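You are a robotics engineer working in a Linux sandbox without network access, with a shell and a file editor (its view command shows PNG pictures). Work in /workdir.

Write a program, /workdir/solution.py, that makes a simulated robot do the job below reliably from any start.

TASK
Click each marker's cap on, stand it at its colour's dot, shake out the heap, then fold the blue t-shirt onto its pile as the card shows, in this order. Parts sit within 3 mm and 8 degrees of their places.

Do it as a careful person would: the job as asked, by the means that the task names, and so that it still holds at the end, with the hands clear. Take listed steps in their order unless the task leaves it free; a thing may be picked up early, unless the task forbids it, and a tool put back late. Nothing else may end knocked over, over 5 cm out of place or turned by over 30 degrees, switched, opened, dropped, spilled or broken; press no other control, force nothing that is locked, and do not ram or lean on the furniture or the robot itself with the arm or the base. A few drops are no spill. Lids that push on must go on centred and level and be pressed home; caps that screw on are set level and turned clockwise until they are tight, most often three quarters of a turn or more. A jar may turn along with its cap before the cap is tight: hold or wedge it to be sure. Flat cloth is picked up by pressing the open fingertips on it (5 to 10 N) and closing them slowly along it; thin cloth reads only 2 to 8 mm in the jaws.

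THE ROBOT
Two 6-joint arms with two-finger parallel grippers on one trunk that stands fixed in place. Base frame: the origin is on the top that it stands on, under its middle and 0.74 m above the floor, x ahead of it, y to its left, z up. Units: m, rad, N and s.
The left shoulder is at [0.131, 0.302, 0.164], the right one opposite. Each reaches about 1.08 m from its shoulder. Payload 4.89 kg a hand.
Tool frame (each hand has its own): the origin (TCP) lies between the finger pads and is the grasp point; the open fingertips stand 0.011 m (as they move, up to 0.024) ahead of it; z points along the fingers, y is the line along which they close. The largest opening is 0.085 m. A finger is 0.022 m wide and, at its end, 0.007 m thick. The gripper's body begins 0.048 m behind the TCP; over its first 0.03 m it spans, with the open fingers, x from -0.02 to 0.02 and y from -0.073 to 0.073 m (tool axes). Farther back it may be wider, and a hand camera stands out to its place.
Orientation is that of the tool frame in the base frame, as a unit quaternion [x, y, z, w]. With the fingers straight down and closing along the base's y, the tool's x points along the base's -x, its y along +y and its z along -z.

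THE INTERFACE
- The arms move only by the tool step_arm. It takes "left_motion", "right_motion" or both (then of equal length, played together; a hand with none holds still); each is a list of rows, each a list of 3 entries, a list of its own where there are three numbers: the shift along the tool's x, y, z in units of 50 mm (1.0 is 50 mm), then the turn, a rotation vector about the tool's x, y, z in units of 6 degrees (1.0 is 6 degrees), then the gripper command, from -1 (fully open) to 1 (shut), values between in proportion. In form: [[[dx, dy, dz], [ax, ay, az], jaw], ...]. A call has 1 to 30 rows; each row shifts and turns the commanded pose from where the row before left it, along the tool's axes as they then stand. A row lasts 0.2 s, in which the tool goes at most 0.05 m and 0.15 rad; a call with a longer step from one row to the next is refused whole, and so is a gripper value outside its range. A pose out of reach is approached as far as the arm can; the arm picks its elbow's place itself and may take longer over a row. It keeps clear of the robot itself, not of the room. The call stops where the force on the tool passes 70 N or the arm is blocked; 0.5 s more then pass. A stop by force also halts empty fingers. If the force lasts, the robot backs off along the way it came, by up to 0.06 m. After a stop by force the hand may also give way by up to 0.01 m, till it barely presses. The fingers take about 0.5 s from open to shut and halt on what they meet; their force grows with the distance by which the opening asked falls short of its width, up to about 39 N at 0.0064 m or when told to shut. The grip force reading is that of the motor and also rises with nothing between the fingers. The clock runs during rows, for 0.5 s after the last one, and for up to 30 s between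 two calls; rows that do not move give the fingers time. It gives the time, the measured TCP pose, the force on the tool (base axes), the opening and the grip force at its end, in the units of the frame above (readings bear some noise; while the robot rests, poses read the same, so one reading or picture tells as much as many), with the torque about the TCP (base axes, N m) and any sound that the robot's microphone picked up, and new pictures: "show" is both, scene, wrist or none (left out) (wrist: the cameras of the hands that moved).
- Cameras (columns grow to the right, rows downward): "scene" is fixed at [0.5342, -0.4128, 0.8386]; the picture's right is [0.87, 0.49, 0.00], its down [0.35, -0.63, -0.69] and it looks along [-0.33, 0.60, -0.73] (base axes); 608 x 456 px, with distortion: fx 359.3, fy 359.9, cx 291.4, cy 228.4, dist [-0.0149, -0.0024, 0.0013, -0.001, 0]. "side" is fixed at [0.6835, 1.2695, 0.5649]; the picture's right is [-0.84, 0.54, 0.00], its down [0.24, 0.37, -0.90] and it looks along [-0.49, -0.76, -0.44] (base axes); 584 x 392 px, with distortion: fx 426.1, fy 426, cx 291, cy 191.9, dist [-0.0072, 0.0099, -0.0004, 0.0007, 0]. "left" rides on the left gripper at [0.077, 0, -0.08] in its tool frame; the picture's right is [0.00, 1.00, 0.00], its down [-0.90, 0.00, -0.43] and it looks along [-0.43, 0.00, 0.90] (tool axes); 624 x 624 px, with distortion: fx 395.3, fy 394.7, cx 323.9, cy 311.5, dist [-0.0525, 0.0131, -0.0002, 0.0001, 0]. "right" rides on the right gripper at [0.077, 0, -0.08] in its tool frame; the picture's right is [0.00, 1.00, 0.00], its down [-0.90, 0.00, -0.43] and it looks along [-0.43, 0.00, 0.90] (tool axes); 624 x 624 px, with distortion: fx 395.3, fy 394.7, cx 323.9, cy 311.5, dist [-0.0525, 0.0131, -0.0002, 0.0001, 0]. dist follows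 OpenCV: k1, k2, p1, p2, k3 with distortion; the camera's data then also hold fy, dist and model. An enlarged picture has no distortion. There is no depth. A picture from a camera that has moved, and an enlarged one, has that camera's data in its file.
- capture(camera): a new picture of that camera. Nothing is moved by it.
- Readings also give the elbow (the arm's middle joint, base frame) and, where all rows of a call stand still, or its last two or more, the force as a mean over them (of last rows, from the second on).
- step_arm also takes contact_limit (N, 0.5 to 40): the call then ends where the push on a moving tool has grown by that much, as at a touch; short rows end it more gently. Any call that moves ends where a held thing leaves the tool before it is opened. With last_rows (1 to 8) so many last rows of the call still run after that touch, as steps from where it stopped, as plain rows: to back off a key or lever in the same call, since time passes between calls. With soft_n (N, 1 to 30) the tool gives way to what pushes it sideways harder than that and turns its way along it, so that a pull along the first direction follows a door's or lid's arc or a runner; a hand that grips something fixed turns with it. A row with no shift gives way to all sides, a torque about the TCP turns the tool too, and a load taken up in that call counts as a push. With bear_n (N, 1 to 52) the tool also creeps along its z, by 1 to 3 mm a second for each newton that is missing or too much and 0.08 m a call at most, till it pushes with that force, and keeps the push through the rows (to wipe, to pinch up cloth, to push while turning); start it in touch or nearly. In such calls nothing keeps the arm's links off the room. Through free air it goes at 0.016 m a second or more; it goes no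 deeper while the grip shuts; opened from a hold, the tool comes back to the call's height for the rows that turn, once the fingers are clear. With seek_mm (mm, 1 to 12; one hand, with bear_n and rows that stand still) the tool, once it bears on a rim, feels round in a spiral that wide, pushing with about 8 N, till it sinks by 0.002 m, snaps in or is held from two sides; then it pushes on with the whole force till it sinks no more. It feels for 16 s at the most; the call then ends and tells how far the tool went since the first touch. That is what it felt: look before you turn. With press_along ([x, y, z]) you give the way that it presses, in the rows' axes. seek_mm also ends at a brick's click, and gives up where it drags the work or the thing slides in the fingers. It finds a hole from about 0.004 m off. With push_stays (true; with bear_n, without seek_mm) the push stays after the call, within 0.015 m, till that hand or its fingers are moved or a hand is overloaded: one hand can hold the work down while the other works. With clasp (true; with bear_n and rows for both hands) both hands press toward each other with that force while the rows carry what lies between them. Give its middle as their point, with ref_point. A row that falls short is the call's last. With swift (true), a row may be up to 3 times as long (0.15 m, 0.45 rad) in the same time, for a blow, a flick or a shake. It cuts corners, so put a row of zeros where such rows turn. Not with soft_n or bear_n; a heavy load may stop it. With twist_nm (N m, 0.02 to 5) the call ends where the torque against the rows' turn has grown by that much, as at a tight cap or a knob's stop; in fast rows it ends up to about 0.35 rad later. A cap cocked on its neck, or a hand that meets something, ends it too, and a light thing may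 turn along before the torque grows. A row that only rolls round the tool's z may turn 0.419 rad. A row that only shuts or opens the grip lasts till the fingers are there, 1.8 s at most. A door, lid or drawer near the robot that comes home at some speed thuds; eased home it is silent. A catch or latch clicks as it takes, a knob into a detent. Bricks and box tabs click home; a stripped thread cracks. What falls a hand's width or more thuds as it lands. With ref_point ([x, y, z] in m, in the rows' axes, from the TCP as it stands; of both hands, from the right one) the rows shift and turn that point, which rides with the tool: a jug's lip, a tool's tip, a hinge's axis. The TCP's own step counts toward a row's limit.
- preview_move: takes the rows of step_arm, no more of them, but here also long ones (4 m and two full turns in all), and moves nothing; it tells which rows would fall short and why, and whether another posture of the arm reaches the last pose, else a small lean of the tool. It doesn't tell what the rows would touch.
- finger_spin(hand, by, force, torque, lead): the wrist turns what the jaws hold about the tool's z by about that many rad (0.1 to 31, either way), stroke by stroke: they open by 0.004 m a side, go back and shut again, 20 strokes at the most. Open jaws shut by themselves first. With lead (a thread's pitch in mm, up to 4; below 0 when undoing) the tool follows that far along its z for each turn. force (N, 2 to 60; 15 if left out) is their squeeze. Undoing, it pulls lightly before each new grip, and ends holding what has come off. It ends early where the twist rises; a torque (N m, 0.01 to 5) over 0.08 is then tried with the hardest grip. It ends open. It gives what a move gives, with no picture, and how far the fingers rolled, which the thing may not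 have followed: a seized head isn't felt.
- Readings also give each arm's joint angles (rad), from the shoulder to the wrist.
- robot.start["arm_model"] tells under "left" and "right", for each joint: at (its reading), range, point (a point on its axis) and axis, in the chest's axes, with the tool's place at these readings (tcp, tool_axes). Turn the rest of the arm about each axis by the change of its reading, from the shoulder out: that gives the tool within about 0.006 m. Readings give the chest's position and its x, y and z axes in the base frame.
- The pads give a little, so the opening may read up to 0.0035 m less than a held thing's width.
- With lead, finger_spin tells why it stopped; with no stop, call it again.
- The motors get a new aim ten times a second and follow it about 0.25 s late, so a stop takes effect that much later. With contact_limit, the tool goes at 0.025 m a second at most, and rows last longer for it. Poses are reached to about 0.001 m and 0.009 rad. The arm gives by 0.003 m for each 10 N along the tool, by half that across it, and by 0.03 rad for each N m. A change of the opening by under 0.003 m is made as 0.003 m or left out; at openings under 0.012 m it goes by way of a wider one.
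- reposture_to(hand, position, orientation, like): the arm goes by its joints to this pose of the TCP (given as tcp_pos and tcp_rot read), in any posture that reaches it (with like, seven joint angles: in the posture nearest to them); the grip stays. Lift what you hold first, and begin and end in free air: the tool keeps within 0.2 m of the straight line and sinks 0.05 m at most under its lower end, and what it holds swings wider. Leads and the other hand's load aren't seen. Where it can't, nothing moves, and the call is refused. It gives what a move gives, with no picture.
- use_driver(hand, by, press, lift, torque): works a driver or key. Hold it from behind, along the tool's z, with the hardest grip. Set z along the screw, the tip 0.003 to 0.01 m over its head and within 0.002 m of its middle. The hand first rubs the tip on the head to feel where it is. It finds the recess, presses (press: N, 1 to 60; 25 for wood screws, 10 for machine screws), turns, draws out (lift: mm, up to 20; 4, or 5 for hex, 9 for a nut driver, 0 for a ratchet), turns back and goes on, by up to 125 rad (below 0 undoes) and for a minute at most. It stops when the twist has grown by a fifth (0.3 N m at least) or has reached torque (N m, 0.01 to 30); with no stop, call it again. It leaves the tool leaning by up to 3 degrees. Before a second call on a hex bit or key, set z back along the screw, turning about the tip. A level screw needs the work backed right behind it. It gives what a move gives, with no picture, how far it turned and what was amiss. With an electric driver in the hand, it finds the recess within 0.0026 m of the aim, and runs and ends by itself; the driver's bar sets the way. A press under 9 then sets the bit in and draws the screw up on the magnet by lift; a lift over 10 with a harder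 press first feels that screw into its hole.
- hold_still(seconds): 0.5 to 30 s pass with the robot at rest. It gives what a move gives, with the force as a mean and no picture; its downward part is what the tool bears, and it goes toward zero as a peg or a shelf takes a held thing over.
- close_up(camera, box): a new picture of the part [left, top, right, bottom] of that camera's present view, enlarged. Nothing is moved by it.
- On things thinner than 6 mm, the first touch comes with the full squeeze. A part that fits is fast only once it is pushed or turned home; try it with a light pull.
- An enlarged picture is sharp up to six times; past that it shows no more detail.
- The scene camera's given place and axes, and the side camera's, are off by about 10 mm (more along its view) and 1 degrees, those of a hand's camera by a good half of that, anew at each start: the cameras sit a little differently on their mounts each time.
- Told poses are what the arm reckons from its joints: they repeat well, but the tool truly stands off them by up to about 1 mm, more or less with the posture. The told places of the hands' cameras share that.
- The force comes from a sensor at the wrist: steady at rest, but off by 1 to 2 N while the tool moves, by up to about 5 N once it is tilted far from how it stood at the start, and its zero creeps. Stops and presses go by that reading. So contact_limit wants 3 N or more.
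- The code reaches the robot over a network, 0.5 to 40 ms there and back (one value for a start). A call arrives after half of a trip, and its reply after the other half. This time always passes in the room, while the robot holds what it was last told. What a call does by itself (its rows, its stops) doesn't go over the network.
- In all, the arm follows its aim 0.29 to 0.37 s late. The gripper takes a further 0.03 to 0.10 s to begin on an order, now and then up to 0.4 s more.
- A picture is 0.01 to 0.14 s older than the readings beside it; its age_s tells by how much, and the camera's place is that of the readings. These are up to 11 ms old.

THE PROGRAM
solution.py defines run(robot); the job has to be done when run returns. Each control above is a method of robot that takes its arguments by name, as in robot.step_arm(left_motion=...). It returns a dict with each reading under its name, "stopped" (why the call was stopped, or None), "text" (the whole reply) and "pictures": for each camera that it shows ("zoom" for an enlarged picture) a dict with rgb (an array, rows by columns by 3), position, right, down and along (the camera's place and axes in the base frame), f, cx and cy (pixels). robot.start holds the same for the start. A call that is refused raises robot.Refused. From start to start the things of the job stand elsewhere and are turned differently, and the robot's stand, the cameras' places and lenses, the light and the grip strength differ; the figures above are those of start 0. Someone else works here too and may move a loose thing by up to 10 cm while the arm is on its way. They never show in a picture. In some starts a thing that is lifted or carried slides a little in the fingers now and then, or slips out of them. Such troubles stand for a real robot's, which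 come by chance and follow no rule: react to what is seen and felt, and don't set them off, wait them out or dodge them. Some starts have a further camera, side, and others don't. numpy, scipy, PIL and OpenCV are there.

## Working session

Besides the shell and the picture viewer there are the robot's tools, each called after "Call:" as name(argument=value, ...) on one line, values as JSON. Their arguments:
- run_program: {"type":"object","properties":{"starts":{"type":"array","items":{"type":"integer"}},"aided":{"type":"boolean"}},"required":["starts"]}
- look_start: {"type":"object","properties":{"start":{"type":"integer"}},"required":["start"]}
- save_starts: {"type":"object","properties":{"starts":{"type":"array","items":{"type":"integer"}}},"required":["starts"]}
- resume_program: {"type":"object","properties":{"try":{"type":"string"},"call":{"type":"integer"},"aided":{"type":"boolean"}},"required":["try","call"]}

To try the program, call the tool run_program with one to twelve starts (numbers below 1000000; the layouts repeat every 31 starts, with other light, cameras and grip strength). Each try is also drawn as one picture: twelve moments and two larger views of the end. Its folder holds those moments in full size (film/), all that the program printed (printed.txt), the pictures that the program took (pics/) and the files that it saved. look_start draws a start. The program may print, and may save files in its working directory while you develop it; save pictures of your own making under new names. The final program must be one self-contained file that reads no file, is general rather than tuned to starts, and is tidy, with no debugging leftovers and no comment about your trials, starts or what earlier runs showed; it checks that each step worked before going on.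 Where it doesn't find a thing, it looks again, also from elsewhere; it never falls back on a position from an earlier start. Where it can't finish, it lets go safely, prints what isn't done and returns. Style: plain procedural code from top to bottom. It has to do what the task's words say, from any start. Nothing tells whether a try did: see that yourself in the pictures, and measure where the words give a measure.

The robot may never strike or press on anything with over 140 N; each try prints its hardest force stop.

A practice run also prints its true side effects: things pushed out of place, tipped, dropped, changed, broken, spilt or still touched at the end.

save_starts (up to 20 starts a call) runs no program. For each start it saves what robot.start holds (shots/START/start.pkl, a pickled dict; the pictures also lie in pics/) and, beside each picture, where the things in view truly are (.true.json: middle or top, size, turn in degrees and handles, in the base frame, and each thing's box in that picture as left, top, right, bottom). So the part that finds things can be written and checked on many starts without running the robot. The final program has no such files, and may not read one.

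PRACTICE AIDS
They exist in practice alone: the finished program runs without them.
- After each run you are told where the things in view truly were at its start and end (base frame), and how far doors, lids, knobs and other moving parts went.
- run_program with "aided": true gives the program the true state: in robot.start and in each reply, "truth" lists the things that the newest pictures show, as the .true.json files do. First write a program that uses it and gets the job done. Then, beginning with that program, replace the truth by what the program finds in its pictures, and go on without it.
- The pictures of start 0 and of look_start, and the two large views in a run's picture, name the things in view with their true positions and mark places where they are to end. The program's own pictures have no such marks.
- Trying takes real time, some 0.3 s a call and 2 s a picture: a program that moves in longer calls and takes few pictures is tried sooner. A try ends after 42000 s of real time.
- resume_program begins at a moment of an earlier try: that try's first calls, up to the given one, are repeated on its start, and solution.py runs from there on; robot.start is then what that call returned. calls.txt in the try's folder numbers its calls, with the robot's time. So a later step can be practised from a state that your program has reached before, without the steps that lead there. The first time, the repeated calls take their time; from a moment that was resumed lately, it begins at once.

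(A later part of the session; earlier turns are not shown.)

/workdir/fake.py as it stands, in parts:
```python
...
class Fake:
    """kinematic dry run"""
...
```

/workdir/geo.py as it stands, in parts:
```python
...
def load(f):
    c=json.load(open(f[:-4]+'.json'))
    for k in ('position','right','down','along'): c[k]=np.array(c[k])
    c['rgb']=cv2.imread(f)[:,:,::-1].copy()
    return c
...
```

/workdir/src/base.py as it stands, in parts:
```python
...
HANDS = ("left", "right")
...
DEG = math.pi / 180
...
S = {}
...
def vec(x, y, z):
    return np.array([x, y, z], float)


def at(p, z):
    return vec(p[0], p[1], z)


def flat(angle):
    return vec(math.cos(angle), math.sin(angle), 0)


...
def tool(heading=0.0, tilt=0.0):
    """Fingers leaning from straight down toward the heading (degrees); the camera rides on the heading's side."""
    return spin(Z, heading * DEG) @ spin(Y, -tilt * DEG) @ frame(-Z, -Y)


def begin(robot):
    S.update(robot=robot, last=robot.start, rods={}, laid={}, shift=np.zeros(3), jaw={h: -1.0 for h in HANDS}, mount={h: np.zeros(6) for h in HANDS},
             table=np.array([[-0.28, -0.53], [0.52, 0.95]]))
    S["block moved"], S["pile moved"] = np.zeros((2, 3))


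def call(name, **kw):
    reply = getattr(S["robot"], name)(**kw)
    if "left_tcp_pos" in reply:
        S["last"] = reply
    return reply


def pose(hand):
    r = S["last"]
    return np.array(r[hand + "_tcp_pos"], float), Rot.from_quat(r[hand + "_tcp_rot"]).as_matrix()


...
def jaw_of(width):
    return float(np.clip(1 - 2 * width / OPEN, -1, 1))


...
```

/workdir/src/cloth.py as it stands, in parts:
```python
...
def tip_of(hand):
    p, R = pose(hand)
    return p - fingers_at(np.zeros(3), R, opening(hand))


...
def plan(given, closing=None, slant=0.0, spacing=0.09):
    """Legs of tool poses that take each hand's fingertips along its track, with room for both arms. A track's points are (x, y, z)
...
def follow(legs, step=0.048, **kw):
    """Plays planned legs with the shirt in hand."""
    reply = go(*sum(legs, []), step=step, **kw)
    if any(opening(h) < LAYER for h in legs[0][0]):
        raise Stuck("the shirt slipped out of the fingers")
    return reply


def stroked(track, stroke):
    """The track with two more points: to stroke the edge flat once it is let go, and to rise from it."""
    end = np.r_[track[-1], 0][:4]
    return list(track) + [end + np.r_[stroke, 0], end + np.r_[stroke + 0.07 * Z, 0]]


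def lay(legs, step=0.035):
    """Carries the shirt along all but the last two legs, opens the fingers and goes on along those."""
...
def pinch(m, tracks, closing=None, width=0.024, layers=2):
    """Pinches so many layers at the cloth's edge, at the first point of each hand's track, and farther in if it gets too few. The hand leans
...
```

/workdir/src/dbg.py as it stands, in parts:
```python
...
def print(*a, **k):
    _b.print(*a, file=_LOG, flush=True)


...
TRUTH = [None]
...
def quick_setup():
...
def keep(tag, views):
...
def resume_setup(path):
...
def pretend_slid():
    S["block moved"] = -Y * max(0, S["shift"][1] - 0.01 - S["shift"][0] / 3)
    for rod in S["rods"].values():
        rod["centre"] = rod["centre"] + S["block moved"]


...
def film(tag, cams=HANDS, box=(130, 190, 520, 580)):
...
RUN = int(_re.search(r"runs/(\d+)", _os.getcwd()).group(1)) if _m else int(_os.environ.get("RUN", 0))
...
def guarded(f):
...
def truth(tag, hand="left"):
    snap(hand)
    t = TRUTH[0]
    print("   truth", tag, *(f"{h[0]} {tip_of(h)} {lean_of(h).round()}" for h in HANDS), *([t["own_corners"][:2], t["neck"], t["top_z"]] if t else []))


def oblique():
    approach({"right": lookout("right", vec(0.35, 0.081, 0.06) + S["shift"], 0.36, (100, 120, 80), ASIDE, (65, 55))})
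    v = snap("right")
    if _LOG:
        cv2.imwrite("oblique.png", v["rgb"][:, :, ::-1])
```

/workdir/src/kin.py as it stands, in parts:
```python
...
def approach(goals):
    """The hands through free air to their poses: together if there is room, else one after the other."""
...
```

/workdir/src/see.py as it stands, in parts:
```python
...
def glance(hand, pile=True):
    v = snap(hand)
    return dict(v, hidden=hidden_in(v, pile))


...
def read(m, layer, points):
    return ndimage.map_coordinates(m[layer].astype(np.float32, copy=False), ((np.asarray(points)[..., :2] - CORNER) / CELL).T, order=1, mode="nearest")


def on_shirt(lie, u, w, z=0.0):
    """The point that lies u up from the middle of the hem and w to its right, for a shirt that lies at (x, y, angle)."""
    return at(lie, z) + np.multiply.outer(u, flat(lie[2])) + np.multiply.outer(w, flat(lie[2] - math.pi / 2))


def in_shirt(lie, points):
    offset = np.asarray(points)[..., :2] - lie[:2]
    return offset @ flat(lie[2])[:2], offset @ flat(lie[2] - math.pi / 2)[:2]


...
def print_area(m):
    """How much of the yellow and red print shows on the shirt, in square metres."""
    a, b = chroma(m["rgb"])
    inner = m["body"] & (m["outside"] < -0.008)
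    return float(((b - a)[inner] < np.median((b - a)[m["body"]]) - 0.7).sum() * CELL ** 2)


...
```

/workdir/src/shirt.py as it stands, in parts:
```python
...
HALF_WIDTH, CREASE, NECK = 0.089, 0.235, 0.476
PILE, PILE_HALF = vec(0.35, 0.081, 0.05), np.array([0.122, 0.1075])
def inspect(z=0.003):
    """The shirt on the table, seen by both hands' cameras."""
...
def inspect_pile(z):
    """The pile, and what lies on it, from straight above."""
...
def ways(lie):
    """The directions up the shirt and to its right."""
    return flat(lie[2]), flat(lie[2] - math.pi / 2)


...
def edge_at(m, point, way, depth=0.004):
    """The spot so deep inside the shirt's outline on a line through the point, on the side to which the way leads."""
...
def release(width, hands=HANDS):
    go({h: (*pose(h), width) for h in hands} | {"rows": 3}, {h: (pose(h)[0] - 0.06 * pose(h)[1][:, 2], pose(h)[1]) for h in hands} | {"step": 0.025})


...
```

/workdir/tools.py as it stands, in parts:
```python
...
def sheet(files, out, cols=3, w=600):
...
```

```bash
cd /workdir; cat > src/h1.py <<'EOF'


VARS = {67: dict(mode="end", hem=0.455, sweep=1, width=0.06, depth=0.02), 68: dict(mode="side", hem=0.435, sweep=1, width=0.046, depth=0.014)}
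_take = take


def take(hands, width):
    if not V.get("closing"):
        return _take(hands, width)
    call("step_arm", **{h + "_motion": [[[0, 0, 0], [0, 0, 0], jaw_of(width)]] * 3 for h in hands}, bear_n=10)
    film("on", hands)
    widths = np.r_[width, np.linspace(width, 0.015, 6), 0, 0]
    rows = {}
    for h in hands:
        R, out = pose(h)[1], V["closing"][h]
        steps = -np.diff(np.maximum(widths, 0.008))[1:]
        roll = (0.006 / 0.024 - 0.006 / width) / len(steps)
        axis = R.T @ np.cross(Z, out)
        rows[h + "_motion"] = [[(R.T @ -out * s / 2 / 0.05 * V["sweep"]).tolist(), (axis * roll / (6 * DEG)).tolist(), jaw_of(w)] for s, w in zip(steps, widths[1:])] + [[[0, 0, 0], [0, 0, 0], 1.0]]
    call("step_arm", **rows, bear_n=10)
    film("took", hands)
    S["jaw"] |= {h: 1.0 for h in hands}


def finish_hem(target):
    drawn = np.array([0.45, -0.073, 1.78])
    half = np.linalg.norm(tip_of("left") - tip_of("right")) / 2
    follow(plan({h: [np.r_[on_shirt(drawn, u, s * half, z), -s * turn] for u, z, turn in [(target - 0.055, 0.10, 35), (target, 0.025, 45)]] for h, s in {"right": -1, "left": 1}.items()}), 0.03)
    release(0.04)
    S["tag"] = "half"
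    return inspect(0.01), drawn


def by_end(m, lie):
    up, out = ways(lie)
    pile, u, w = S["pile"], *in_shirt(lie, m["points"])
    middle, length = np.mean(np.percentile(w[(u > 0.40) & (u < 0.45)], [2, 98])), u.max() - u.min()
    spots = {h: edge_at(m, on_shirt(lie, 0.476, middle + s * 0.07), up, V["depth"]) for h, s in (("left", -1), ("right", 1))}
    span, turn, tracks = np.linalg.norm(spots["left"] - spots["right"]), (pile[2] - math.pi - lie[2]) / DEG, {}
    print("spots", spots, span, turn, length)
    hang = length - 0.03
    for (hand, spot), s in zip(spots.items(), (1, -1)):
        turning = np.r_[on_shirt(pile, -0.10, 0.17, 0.36) + s * span / 2 * flat(lie[2] + (90 + turn / 2) * DEG), turn / 2]
        laying = [np.r_[on_shirt(pile, a, s * span / 2, PILE[2] + z), turn] for a, z in [(-0.14, hang + 0.05), (-0.14, hang + 0.005), (-0.075, hang - 0.025), (0.015, 0.12), (length / 2 - 0.028, 0.022)]]
        tracks[hand] = [spot + 0.002 * Z, at(spot - 0.08 * up, 0.16), at(spot - 0.14 * up, 0.33), turning] + stroked(laying, 0.025 * ways(pile)[0])
    V["closing"] = {h: up for h in HANDS}
    legs = pinch(m, tracks, V["closing"], V["width"], 8)
    follow(legs[:1], 0.035)
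    film("lift", HANDS)
    truth("lift")
    follow(legs[1:4], 0.035)
    film("hang", HANDS)
    truth("hang")
    lay(legs[4:], 0.025)


def by_side(m, lie):
    out, pile, length = ways(lie)[1], S["pile"], in_shirt(lie, m["points"])[0].max() - CREASE
    spots = {h: edge_at(m, on_shirt(lie, CREASE + u, -HALF_WIDTH), -out, V["depth"]) for h, u in (("left", 0.175), ("right", 0.025))}
    span, turn, tracks = np.linalg.norm(spots["left"] - spots["right"]), (pile[2] - lie[2]) / DEG, {}
    for (hand, spot), s in zip(spots.items(), (1, 0)):
        turning = np.r_[on_shirt(pile, -0.08, 0.19, 0.32) + (s - 0.5) * span * flat((lie[2] + pile[2]) / 2), turn / 2]
        laying = [np.r_[on_shirt(pile, 0.027 - length / 2 + s * span, w, PILE[2] + z), turn] for w, z in [(-0.135, 0.26), (-0.135, 0.19), (-0.075, 0.165), (0.005, 0.10), (0.08, 0.022)]]
        tracks[hand] = [spot + 0.002 * Z, at(spot + 0.07 * out, 0.14), at(spot + 0.10 * out, 0.3), turning] + stroked(laying, 0.02 * ways(pile)[1])
    V["closing"] = {h: -out for h in HANDS}
    legs = pinch(m, tracks, V["closing"], V["width"], 8)
    follow(legs[:1], 0.035)
    film("lift", HANDS)
    follow(legs[1:4], 0.035)
    film("hang", HANDS)
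    truth("hang")
    lay(legs[4:], 0.025)


def run(robot):
    global V
    begin(robot)
    V = VARS[RUN]
    def job():
        if _LOG:
            resume_setup("066_start13/v09_dragged.pkl")
            m, lie = finish_hem(V["hem"])
        else:
            quick_setup(); pretend_slid(); S["tag"] = "half"
            m, lie = inspect(), np.r_[on_shirt((S['table'][1,0]-0.105,0.248+S["shift"][1],1.745),-0.235,0)[:2],1.745]
        S["pile"] = vec(0.35, 0.081, math.pi) + S["shift"]
        {"end": by_end, "side": by_side}[V["mode"]](m, lie)
        m = inspect_pile(0.062)
        u, w = in_shirt(S["pile"], m["points"])
        print("on pile", np.array([u.min(), u.max(), w.min(), w.max()]), print_area(m) * 1e4)
        oblique()
    guarded(job)
EOF
./mk.sh base.py kin.py cam.py dbg.py rods.py markers.py cloth.py see.py shirt.py h1.py; RUN=67 python dry2.py 13 1 3 4 2>&1 | cut -c1-250 | tail -30
```

```text
!! start 13
!! call 8 (5 rows) close {('right', 'gaps'): (0.003, 2)} {'left': [0.31, 0.36, 0.04], 'right': [0.45, 0.38, 0.04]}
!! call 10 (8 rows) close {('right', 'gaps'): (-0.05, 7)} {'left': [0.31, 0.33, 0.04], 'right': [0.46, 0.35, 0.04]}
!! half pinch l[190.  15.] r[329. -20.] cost 22
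!! time 58.2
!! start 1
!! half pinch l[190.  -0.] r[251. -17.] cost 47
!! time 52.2
!! start 3
!! half pinch l[190.   0.] r[71. 32.] cost 60
!! time 43.6
!! start 4
!! CRASH Traceback (most recent call last):
  File "<string>", line 576, in guarded
  File "<string>", line 1629, in job
  File "<string>", line 1589, in by_end
  File "<string>", line 1108, in pinch
  File "<string>", line 1038, in plan
Stuck: an arm can't reach the shirt

!! time 11.5
```

```bash
cd /workdir; python - <<'EOF'
s=open('src/h1.py').read()
s=s.replace('''def by_end(m, lie):
    up, out = ways(lie)
    pile, u, w = S["pile"], *in_shirt(lie, m["points"])
    middle, length = np.mean(np.percentile(w[(u > 0.40) & (u < 0.45)], [2, 98])), u.max() - u.min()
    spots = {h: edge_at(m, on_shirt(lie, 0.476, middle + s * 0.07), up, V["depth"]) for h, s in (("left", -1), ("right", 1))}
''','''def hem_on_pile(target):
    drawn = np.r_[on_shirt((*(S["pile"][:2] + [0, 0.083]), 92 * DEG), -0.486, 0)[:2], 92 * DEG]
    half = np.linalg.norm(tip_of("left") - tip_of("right")) / 2 if _LOG else 0.07

    def tracks(steps):
        return {h: [np.r_[on_shirt(drawn, u, s * half, z), -s * turn] for u, z, turn in steps] for h, s in {"right": -1, "left": 1}.items()}

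    if not _LOG:
        approach({"left": (vec(0.474, 0.286, 0.232) + S["shift"], tool(186, 0), 0), "right": (vec(0.344, 0.26, 0.232) + S["shift"], tool(186, 0), 0)})
    follow(plan(tracks([(0.30, 0.12, -45), (0.02, 0.13, -45)])), 0.035)
    truth("drawn")
    follow(plan(tracks([(0.13, 0.235, 18), (0.26, 0.24, 45)])), 0.035)
    views = [glance(h, False) for h in HANDS]
    keep("dragged", views)
    if _LOG:
        print("neck off", in_shirt(drawn, TRUTH[0]["neck"]))
        drawn[:2] += (np.array(TRUTH[0]["neck"]) - on_shirt(drawn, NECK, 0))[:2]
    follow(plan(tracks([(target - 0.055, 0.15, 35), (target, 0.075, 45)])), 0.03)
    release(0.04)
    S["tag"] = "pile"
    return inspect_pile(0.062), drawn


def by_end(m, lie):
    up, out = ways(lie)
    pile, length = S["pile"], 0.25
    spots = {h: on_shirt(lie, 0.48 - V["depth"], s * 0.07, 0.05) for h, s in (("left", -1), ("right", 1))}
''')
s=s.replace('turning = np.r_[on_shirt(pile, -0.10, 0.17, 0.36)','turning = np.r_[on_shirt(pile, -0.08, -0.05, 0.36)')
s=s.replace('at(spot - 0.08 * up, 0.16), at(spot - 0.14 * up, 0.33)','at(spot - 0.08 * up, 0.19), at(spot - 0.16 * up, 0.35)')
s=s.replace('''            m, lie = finish_hem(V["hem"])
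        else:
            quick_setup(); pretend_slid(); S["tag"] = "half"
            m, lie = inspect(), np.r_[on_shirt((S['table'][1,0]-0.105,0.248+S["shift"][1],1.745),-0.235,0)[:2],1.745]
        S["pile"] = vec(0.35, 0.081, math.pi) + S["shift"]
''','''        else:
            quick_setup(); pretend_slid(); S["tag"] = "half"
        S["pile"] = vec(0.35, 0.081, math.pi) + S["shift"]
        m, lie = {"end": hem_on_pile, "side": finish_hem}[V["mode"]](V["hem"])
''')
open('src/h1.py','w').write(s)
EOF
./mk.sh base.py kin.py cam.py dbg.py rods.py markers.py cloth.py see.py shirt.py h1.py; RUN=67 python dry2.py 13 1 3 4 2>&1 | cut -c1-250 | tail -30
```

```text
Stuck: the arms find no free way

!! time 3.8
!! start 1
!! CRASH Traceback (most recent call last):
  File "<string>", line 576, in guarded
  File "<string>", line 1649, in job
  File "<string>", line 1584, in hem_on_pile
  File "<string>", line 322, in approach
Stuck: the arms find no free way

!! time 3.6
!! start 3
!! CRASH Traceback (most recent call last):
  File "<string>", line 576, in guarded
  File "<string>", line 1649, in job
  File "<string>", line 1584, in hem_on_pile
  File "<string>", line 322, in approach
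Stuck: the arms find no free way

!! time 3.6
!! start 4
!! CRASH Traceback (most recent call last):
  File "<string>", line 576, in guarded
  File "<string>", line 1649, in job
  File "<string>", line 1584, in hem_on_pile
  File "<string>", line 322, in approach
Stuck: the arms find no free way

!! time 3.8
```

```bash
cd /workdir; python - <<'EOF'
s=open('src/h1.py').read()
s=s.replace('''        approach({"left": (vec(0.474, 0.286, 0.232) + S["shift"], tool(186, 0), 0), "right": (vec(0.344, 0.26, 0.232) + S["shift"], tool(186, 0), 0)})
''','''        d = _pickle.load(open("/workdir/runs/066_start13/v09_dragged.pkl", "rb"))
        for h, (p, R) in d["poses"].items():
            S["robot"].r[h + "_tcp_pos"], S["robot"].r[h + "_tcp_rot"] = (p + S["shift"] - d["shift"]).tolist(), Rot.from_matrix(R).as_quat().tolist()
            S["robot"].r[h + "_gripper_width"], S["jaw"][h] = 0.005, 1.0
        S["last"] = S["robot"].r
''')
open('src/h1.py','w').write(s)
EOF
./mk.sh base.py kin.py cam.py dbg.py rods.py markers.py cloth.py see.py shirt.py h1.py; RUN=67 python dry2.py 13 1 3 4 2>&1 | cut -c1-250 | tail -30
```

```text
!! start 13
!! pile pinch l[182.  -0.] r[  2. -15.] cost 3
!! time 76.2
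!! start 1
!! pile pinch l[182.  -0.] r[  2. -15.] cost 2
!! time 73.7
!! start 3
!! pile pinch l[182.  -0.] r[  2. -15.] cost 2
!! time 70.5
!! start 4
!! pile pinch l[182.  -0.] r[  2. -15.] cost 2
!! time 74.1
```

Call:
resume_program(try="066_start13", call=100, aided=true)

```text
start 13: the program ran to its end; ended at 349 s after 38 calls; force stops 0; side effects: none; picture: runs/067_start13/film.png
truly, at the start (base frame, m): red marker middle [0.34, -0.221, 0.017], turned 104.0 degrees; yellow marker middle [0.45, -0.221, 0.017], turned 104.0 degrees; green marker middle [0.285, -0.221, 0.017], turned 104.0 degrees; purple marker middle [0.395, -0.221, 0.017], turned 104.0 degrees; red marker cap middle [0.249, -0.187, 0.019], turned -38.0 degrees; yellow marker cap middle [0.175, -0.146, 0.019], turned 115.0 degrees; green marker cap middle [0.239, -0.285, 0.019], turned -7.0 degrees; purple marker cap middle [0.166, -0.249, 0.019], turned -95.0 degrees; blue t-shirt middle [0.022, 0.857, -0.005], its own corners (two of the hem, then the upper outer ends) [[0.016, 0.776, -0.038], [-0.001, 0.853, -0.039], [0.121, 0.872, -0.039], [-0.052, 0.798, -0.037]], the middle of its top edge [0.076, 0.948, -0.038], 17% lying open; folded blue t-shirt middle [0.35, -0.019, 0.04], turned 91.0 degrees; folded blue t-shirt middle [0.342, -0.024, 0.019], turned 89.0 degrees; class board middle [0.285, -0.102, 0.011], turned 90.0 degrees
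truly, at the end (base frame, m): red marker middle [0.34, -0.221, 0.017], turned 104.0 degrees; yellow marker middle [0.45, -0.221, 0.017], turned 104.0 degrees; green marker middle [0.285, -0.221, 0.017], turned 104.0 degrees; purple marker middle [0.395, -0.221, 0.017], turned 104.0 degrees; red marker cap middle [0.251, -0.186, 0.019], turned 50.0 degrees; yellow marker cap middle [0.172, -0.147, 0.019], turned -158.0 degrees; green marker cap middle [0.24, -0.283, 0.019], turned 76.0 degrees; purple marker cap middle [0.164, -0.249, 0.019], turned -177.0 degrees; blue t-shirt middle [0.325, -0.017, 0.063], its own corners (two of the hem, then the upper outer ends) [[0.206, -0.052, 0.047], [0.216, -0.003, 0.059], [0.351, -0.07, 0.066], [0.282, -0.019, 0.055]], the middle of its top edge [0.218, -0.03, 0.061], 23% lying open; class board middle [0.285, -0.102, 0.011], turned 90.0 degrees; folded blue t-shirt middle [0.35, -0.02, 0.04], turned 91.0 degrees; folded blue t-shirt middle [0.342, -0.024, 0.019], turned 88.0 degrees; marker block middle [0.127, 0.008, 0.029], turned 90.0 degrees; rag middle [0.099, 1.064, -0.015], its own corners [[0.035, 1.041, -0.032], [0.098, 0.982, -0.021], [0.045, 1.025, 0.019], [0.112, 1.176, -0.039]], 21% lying open
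```

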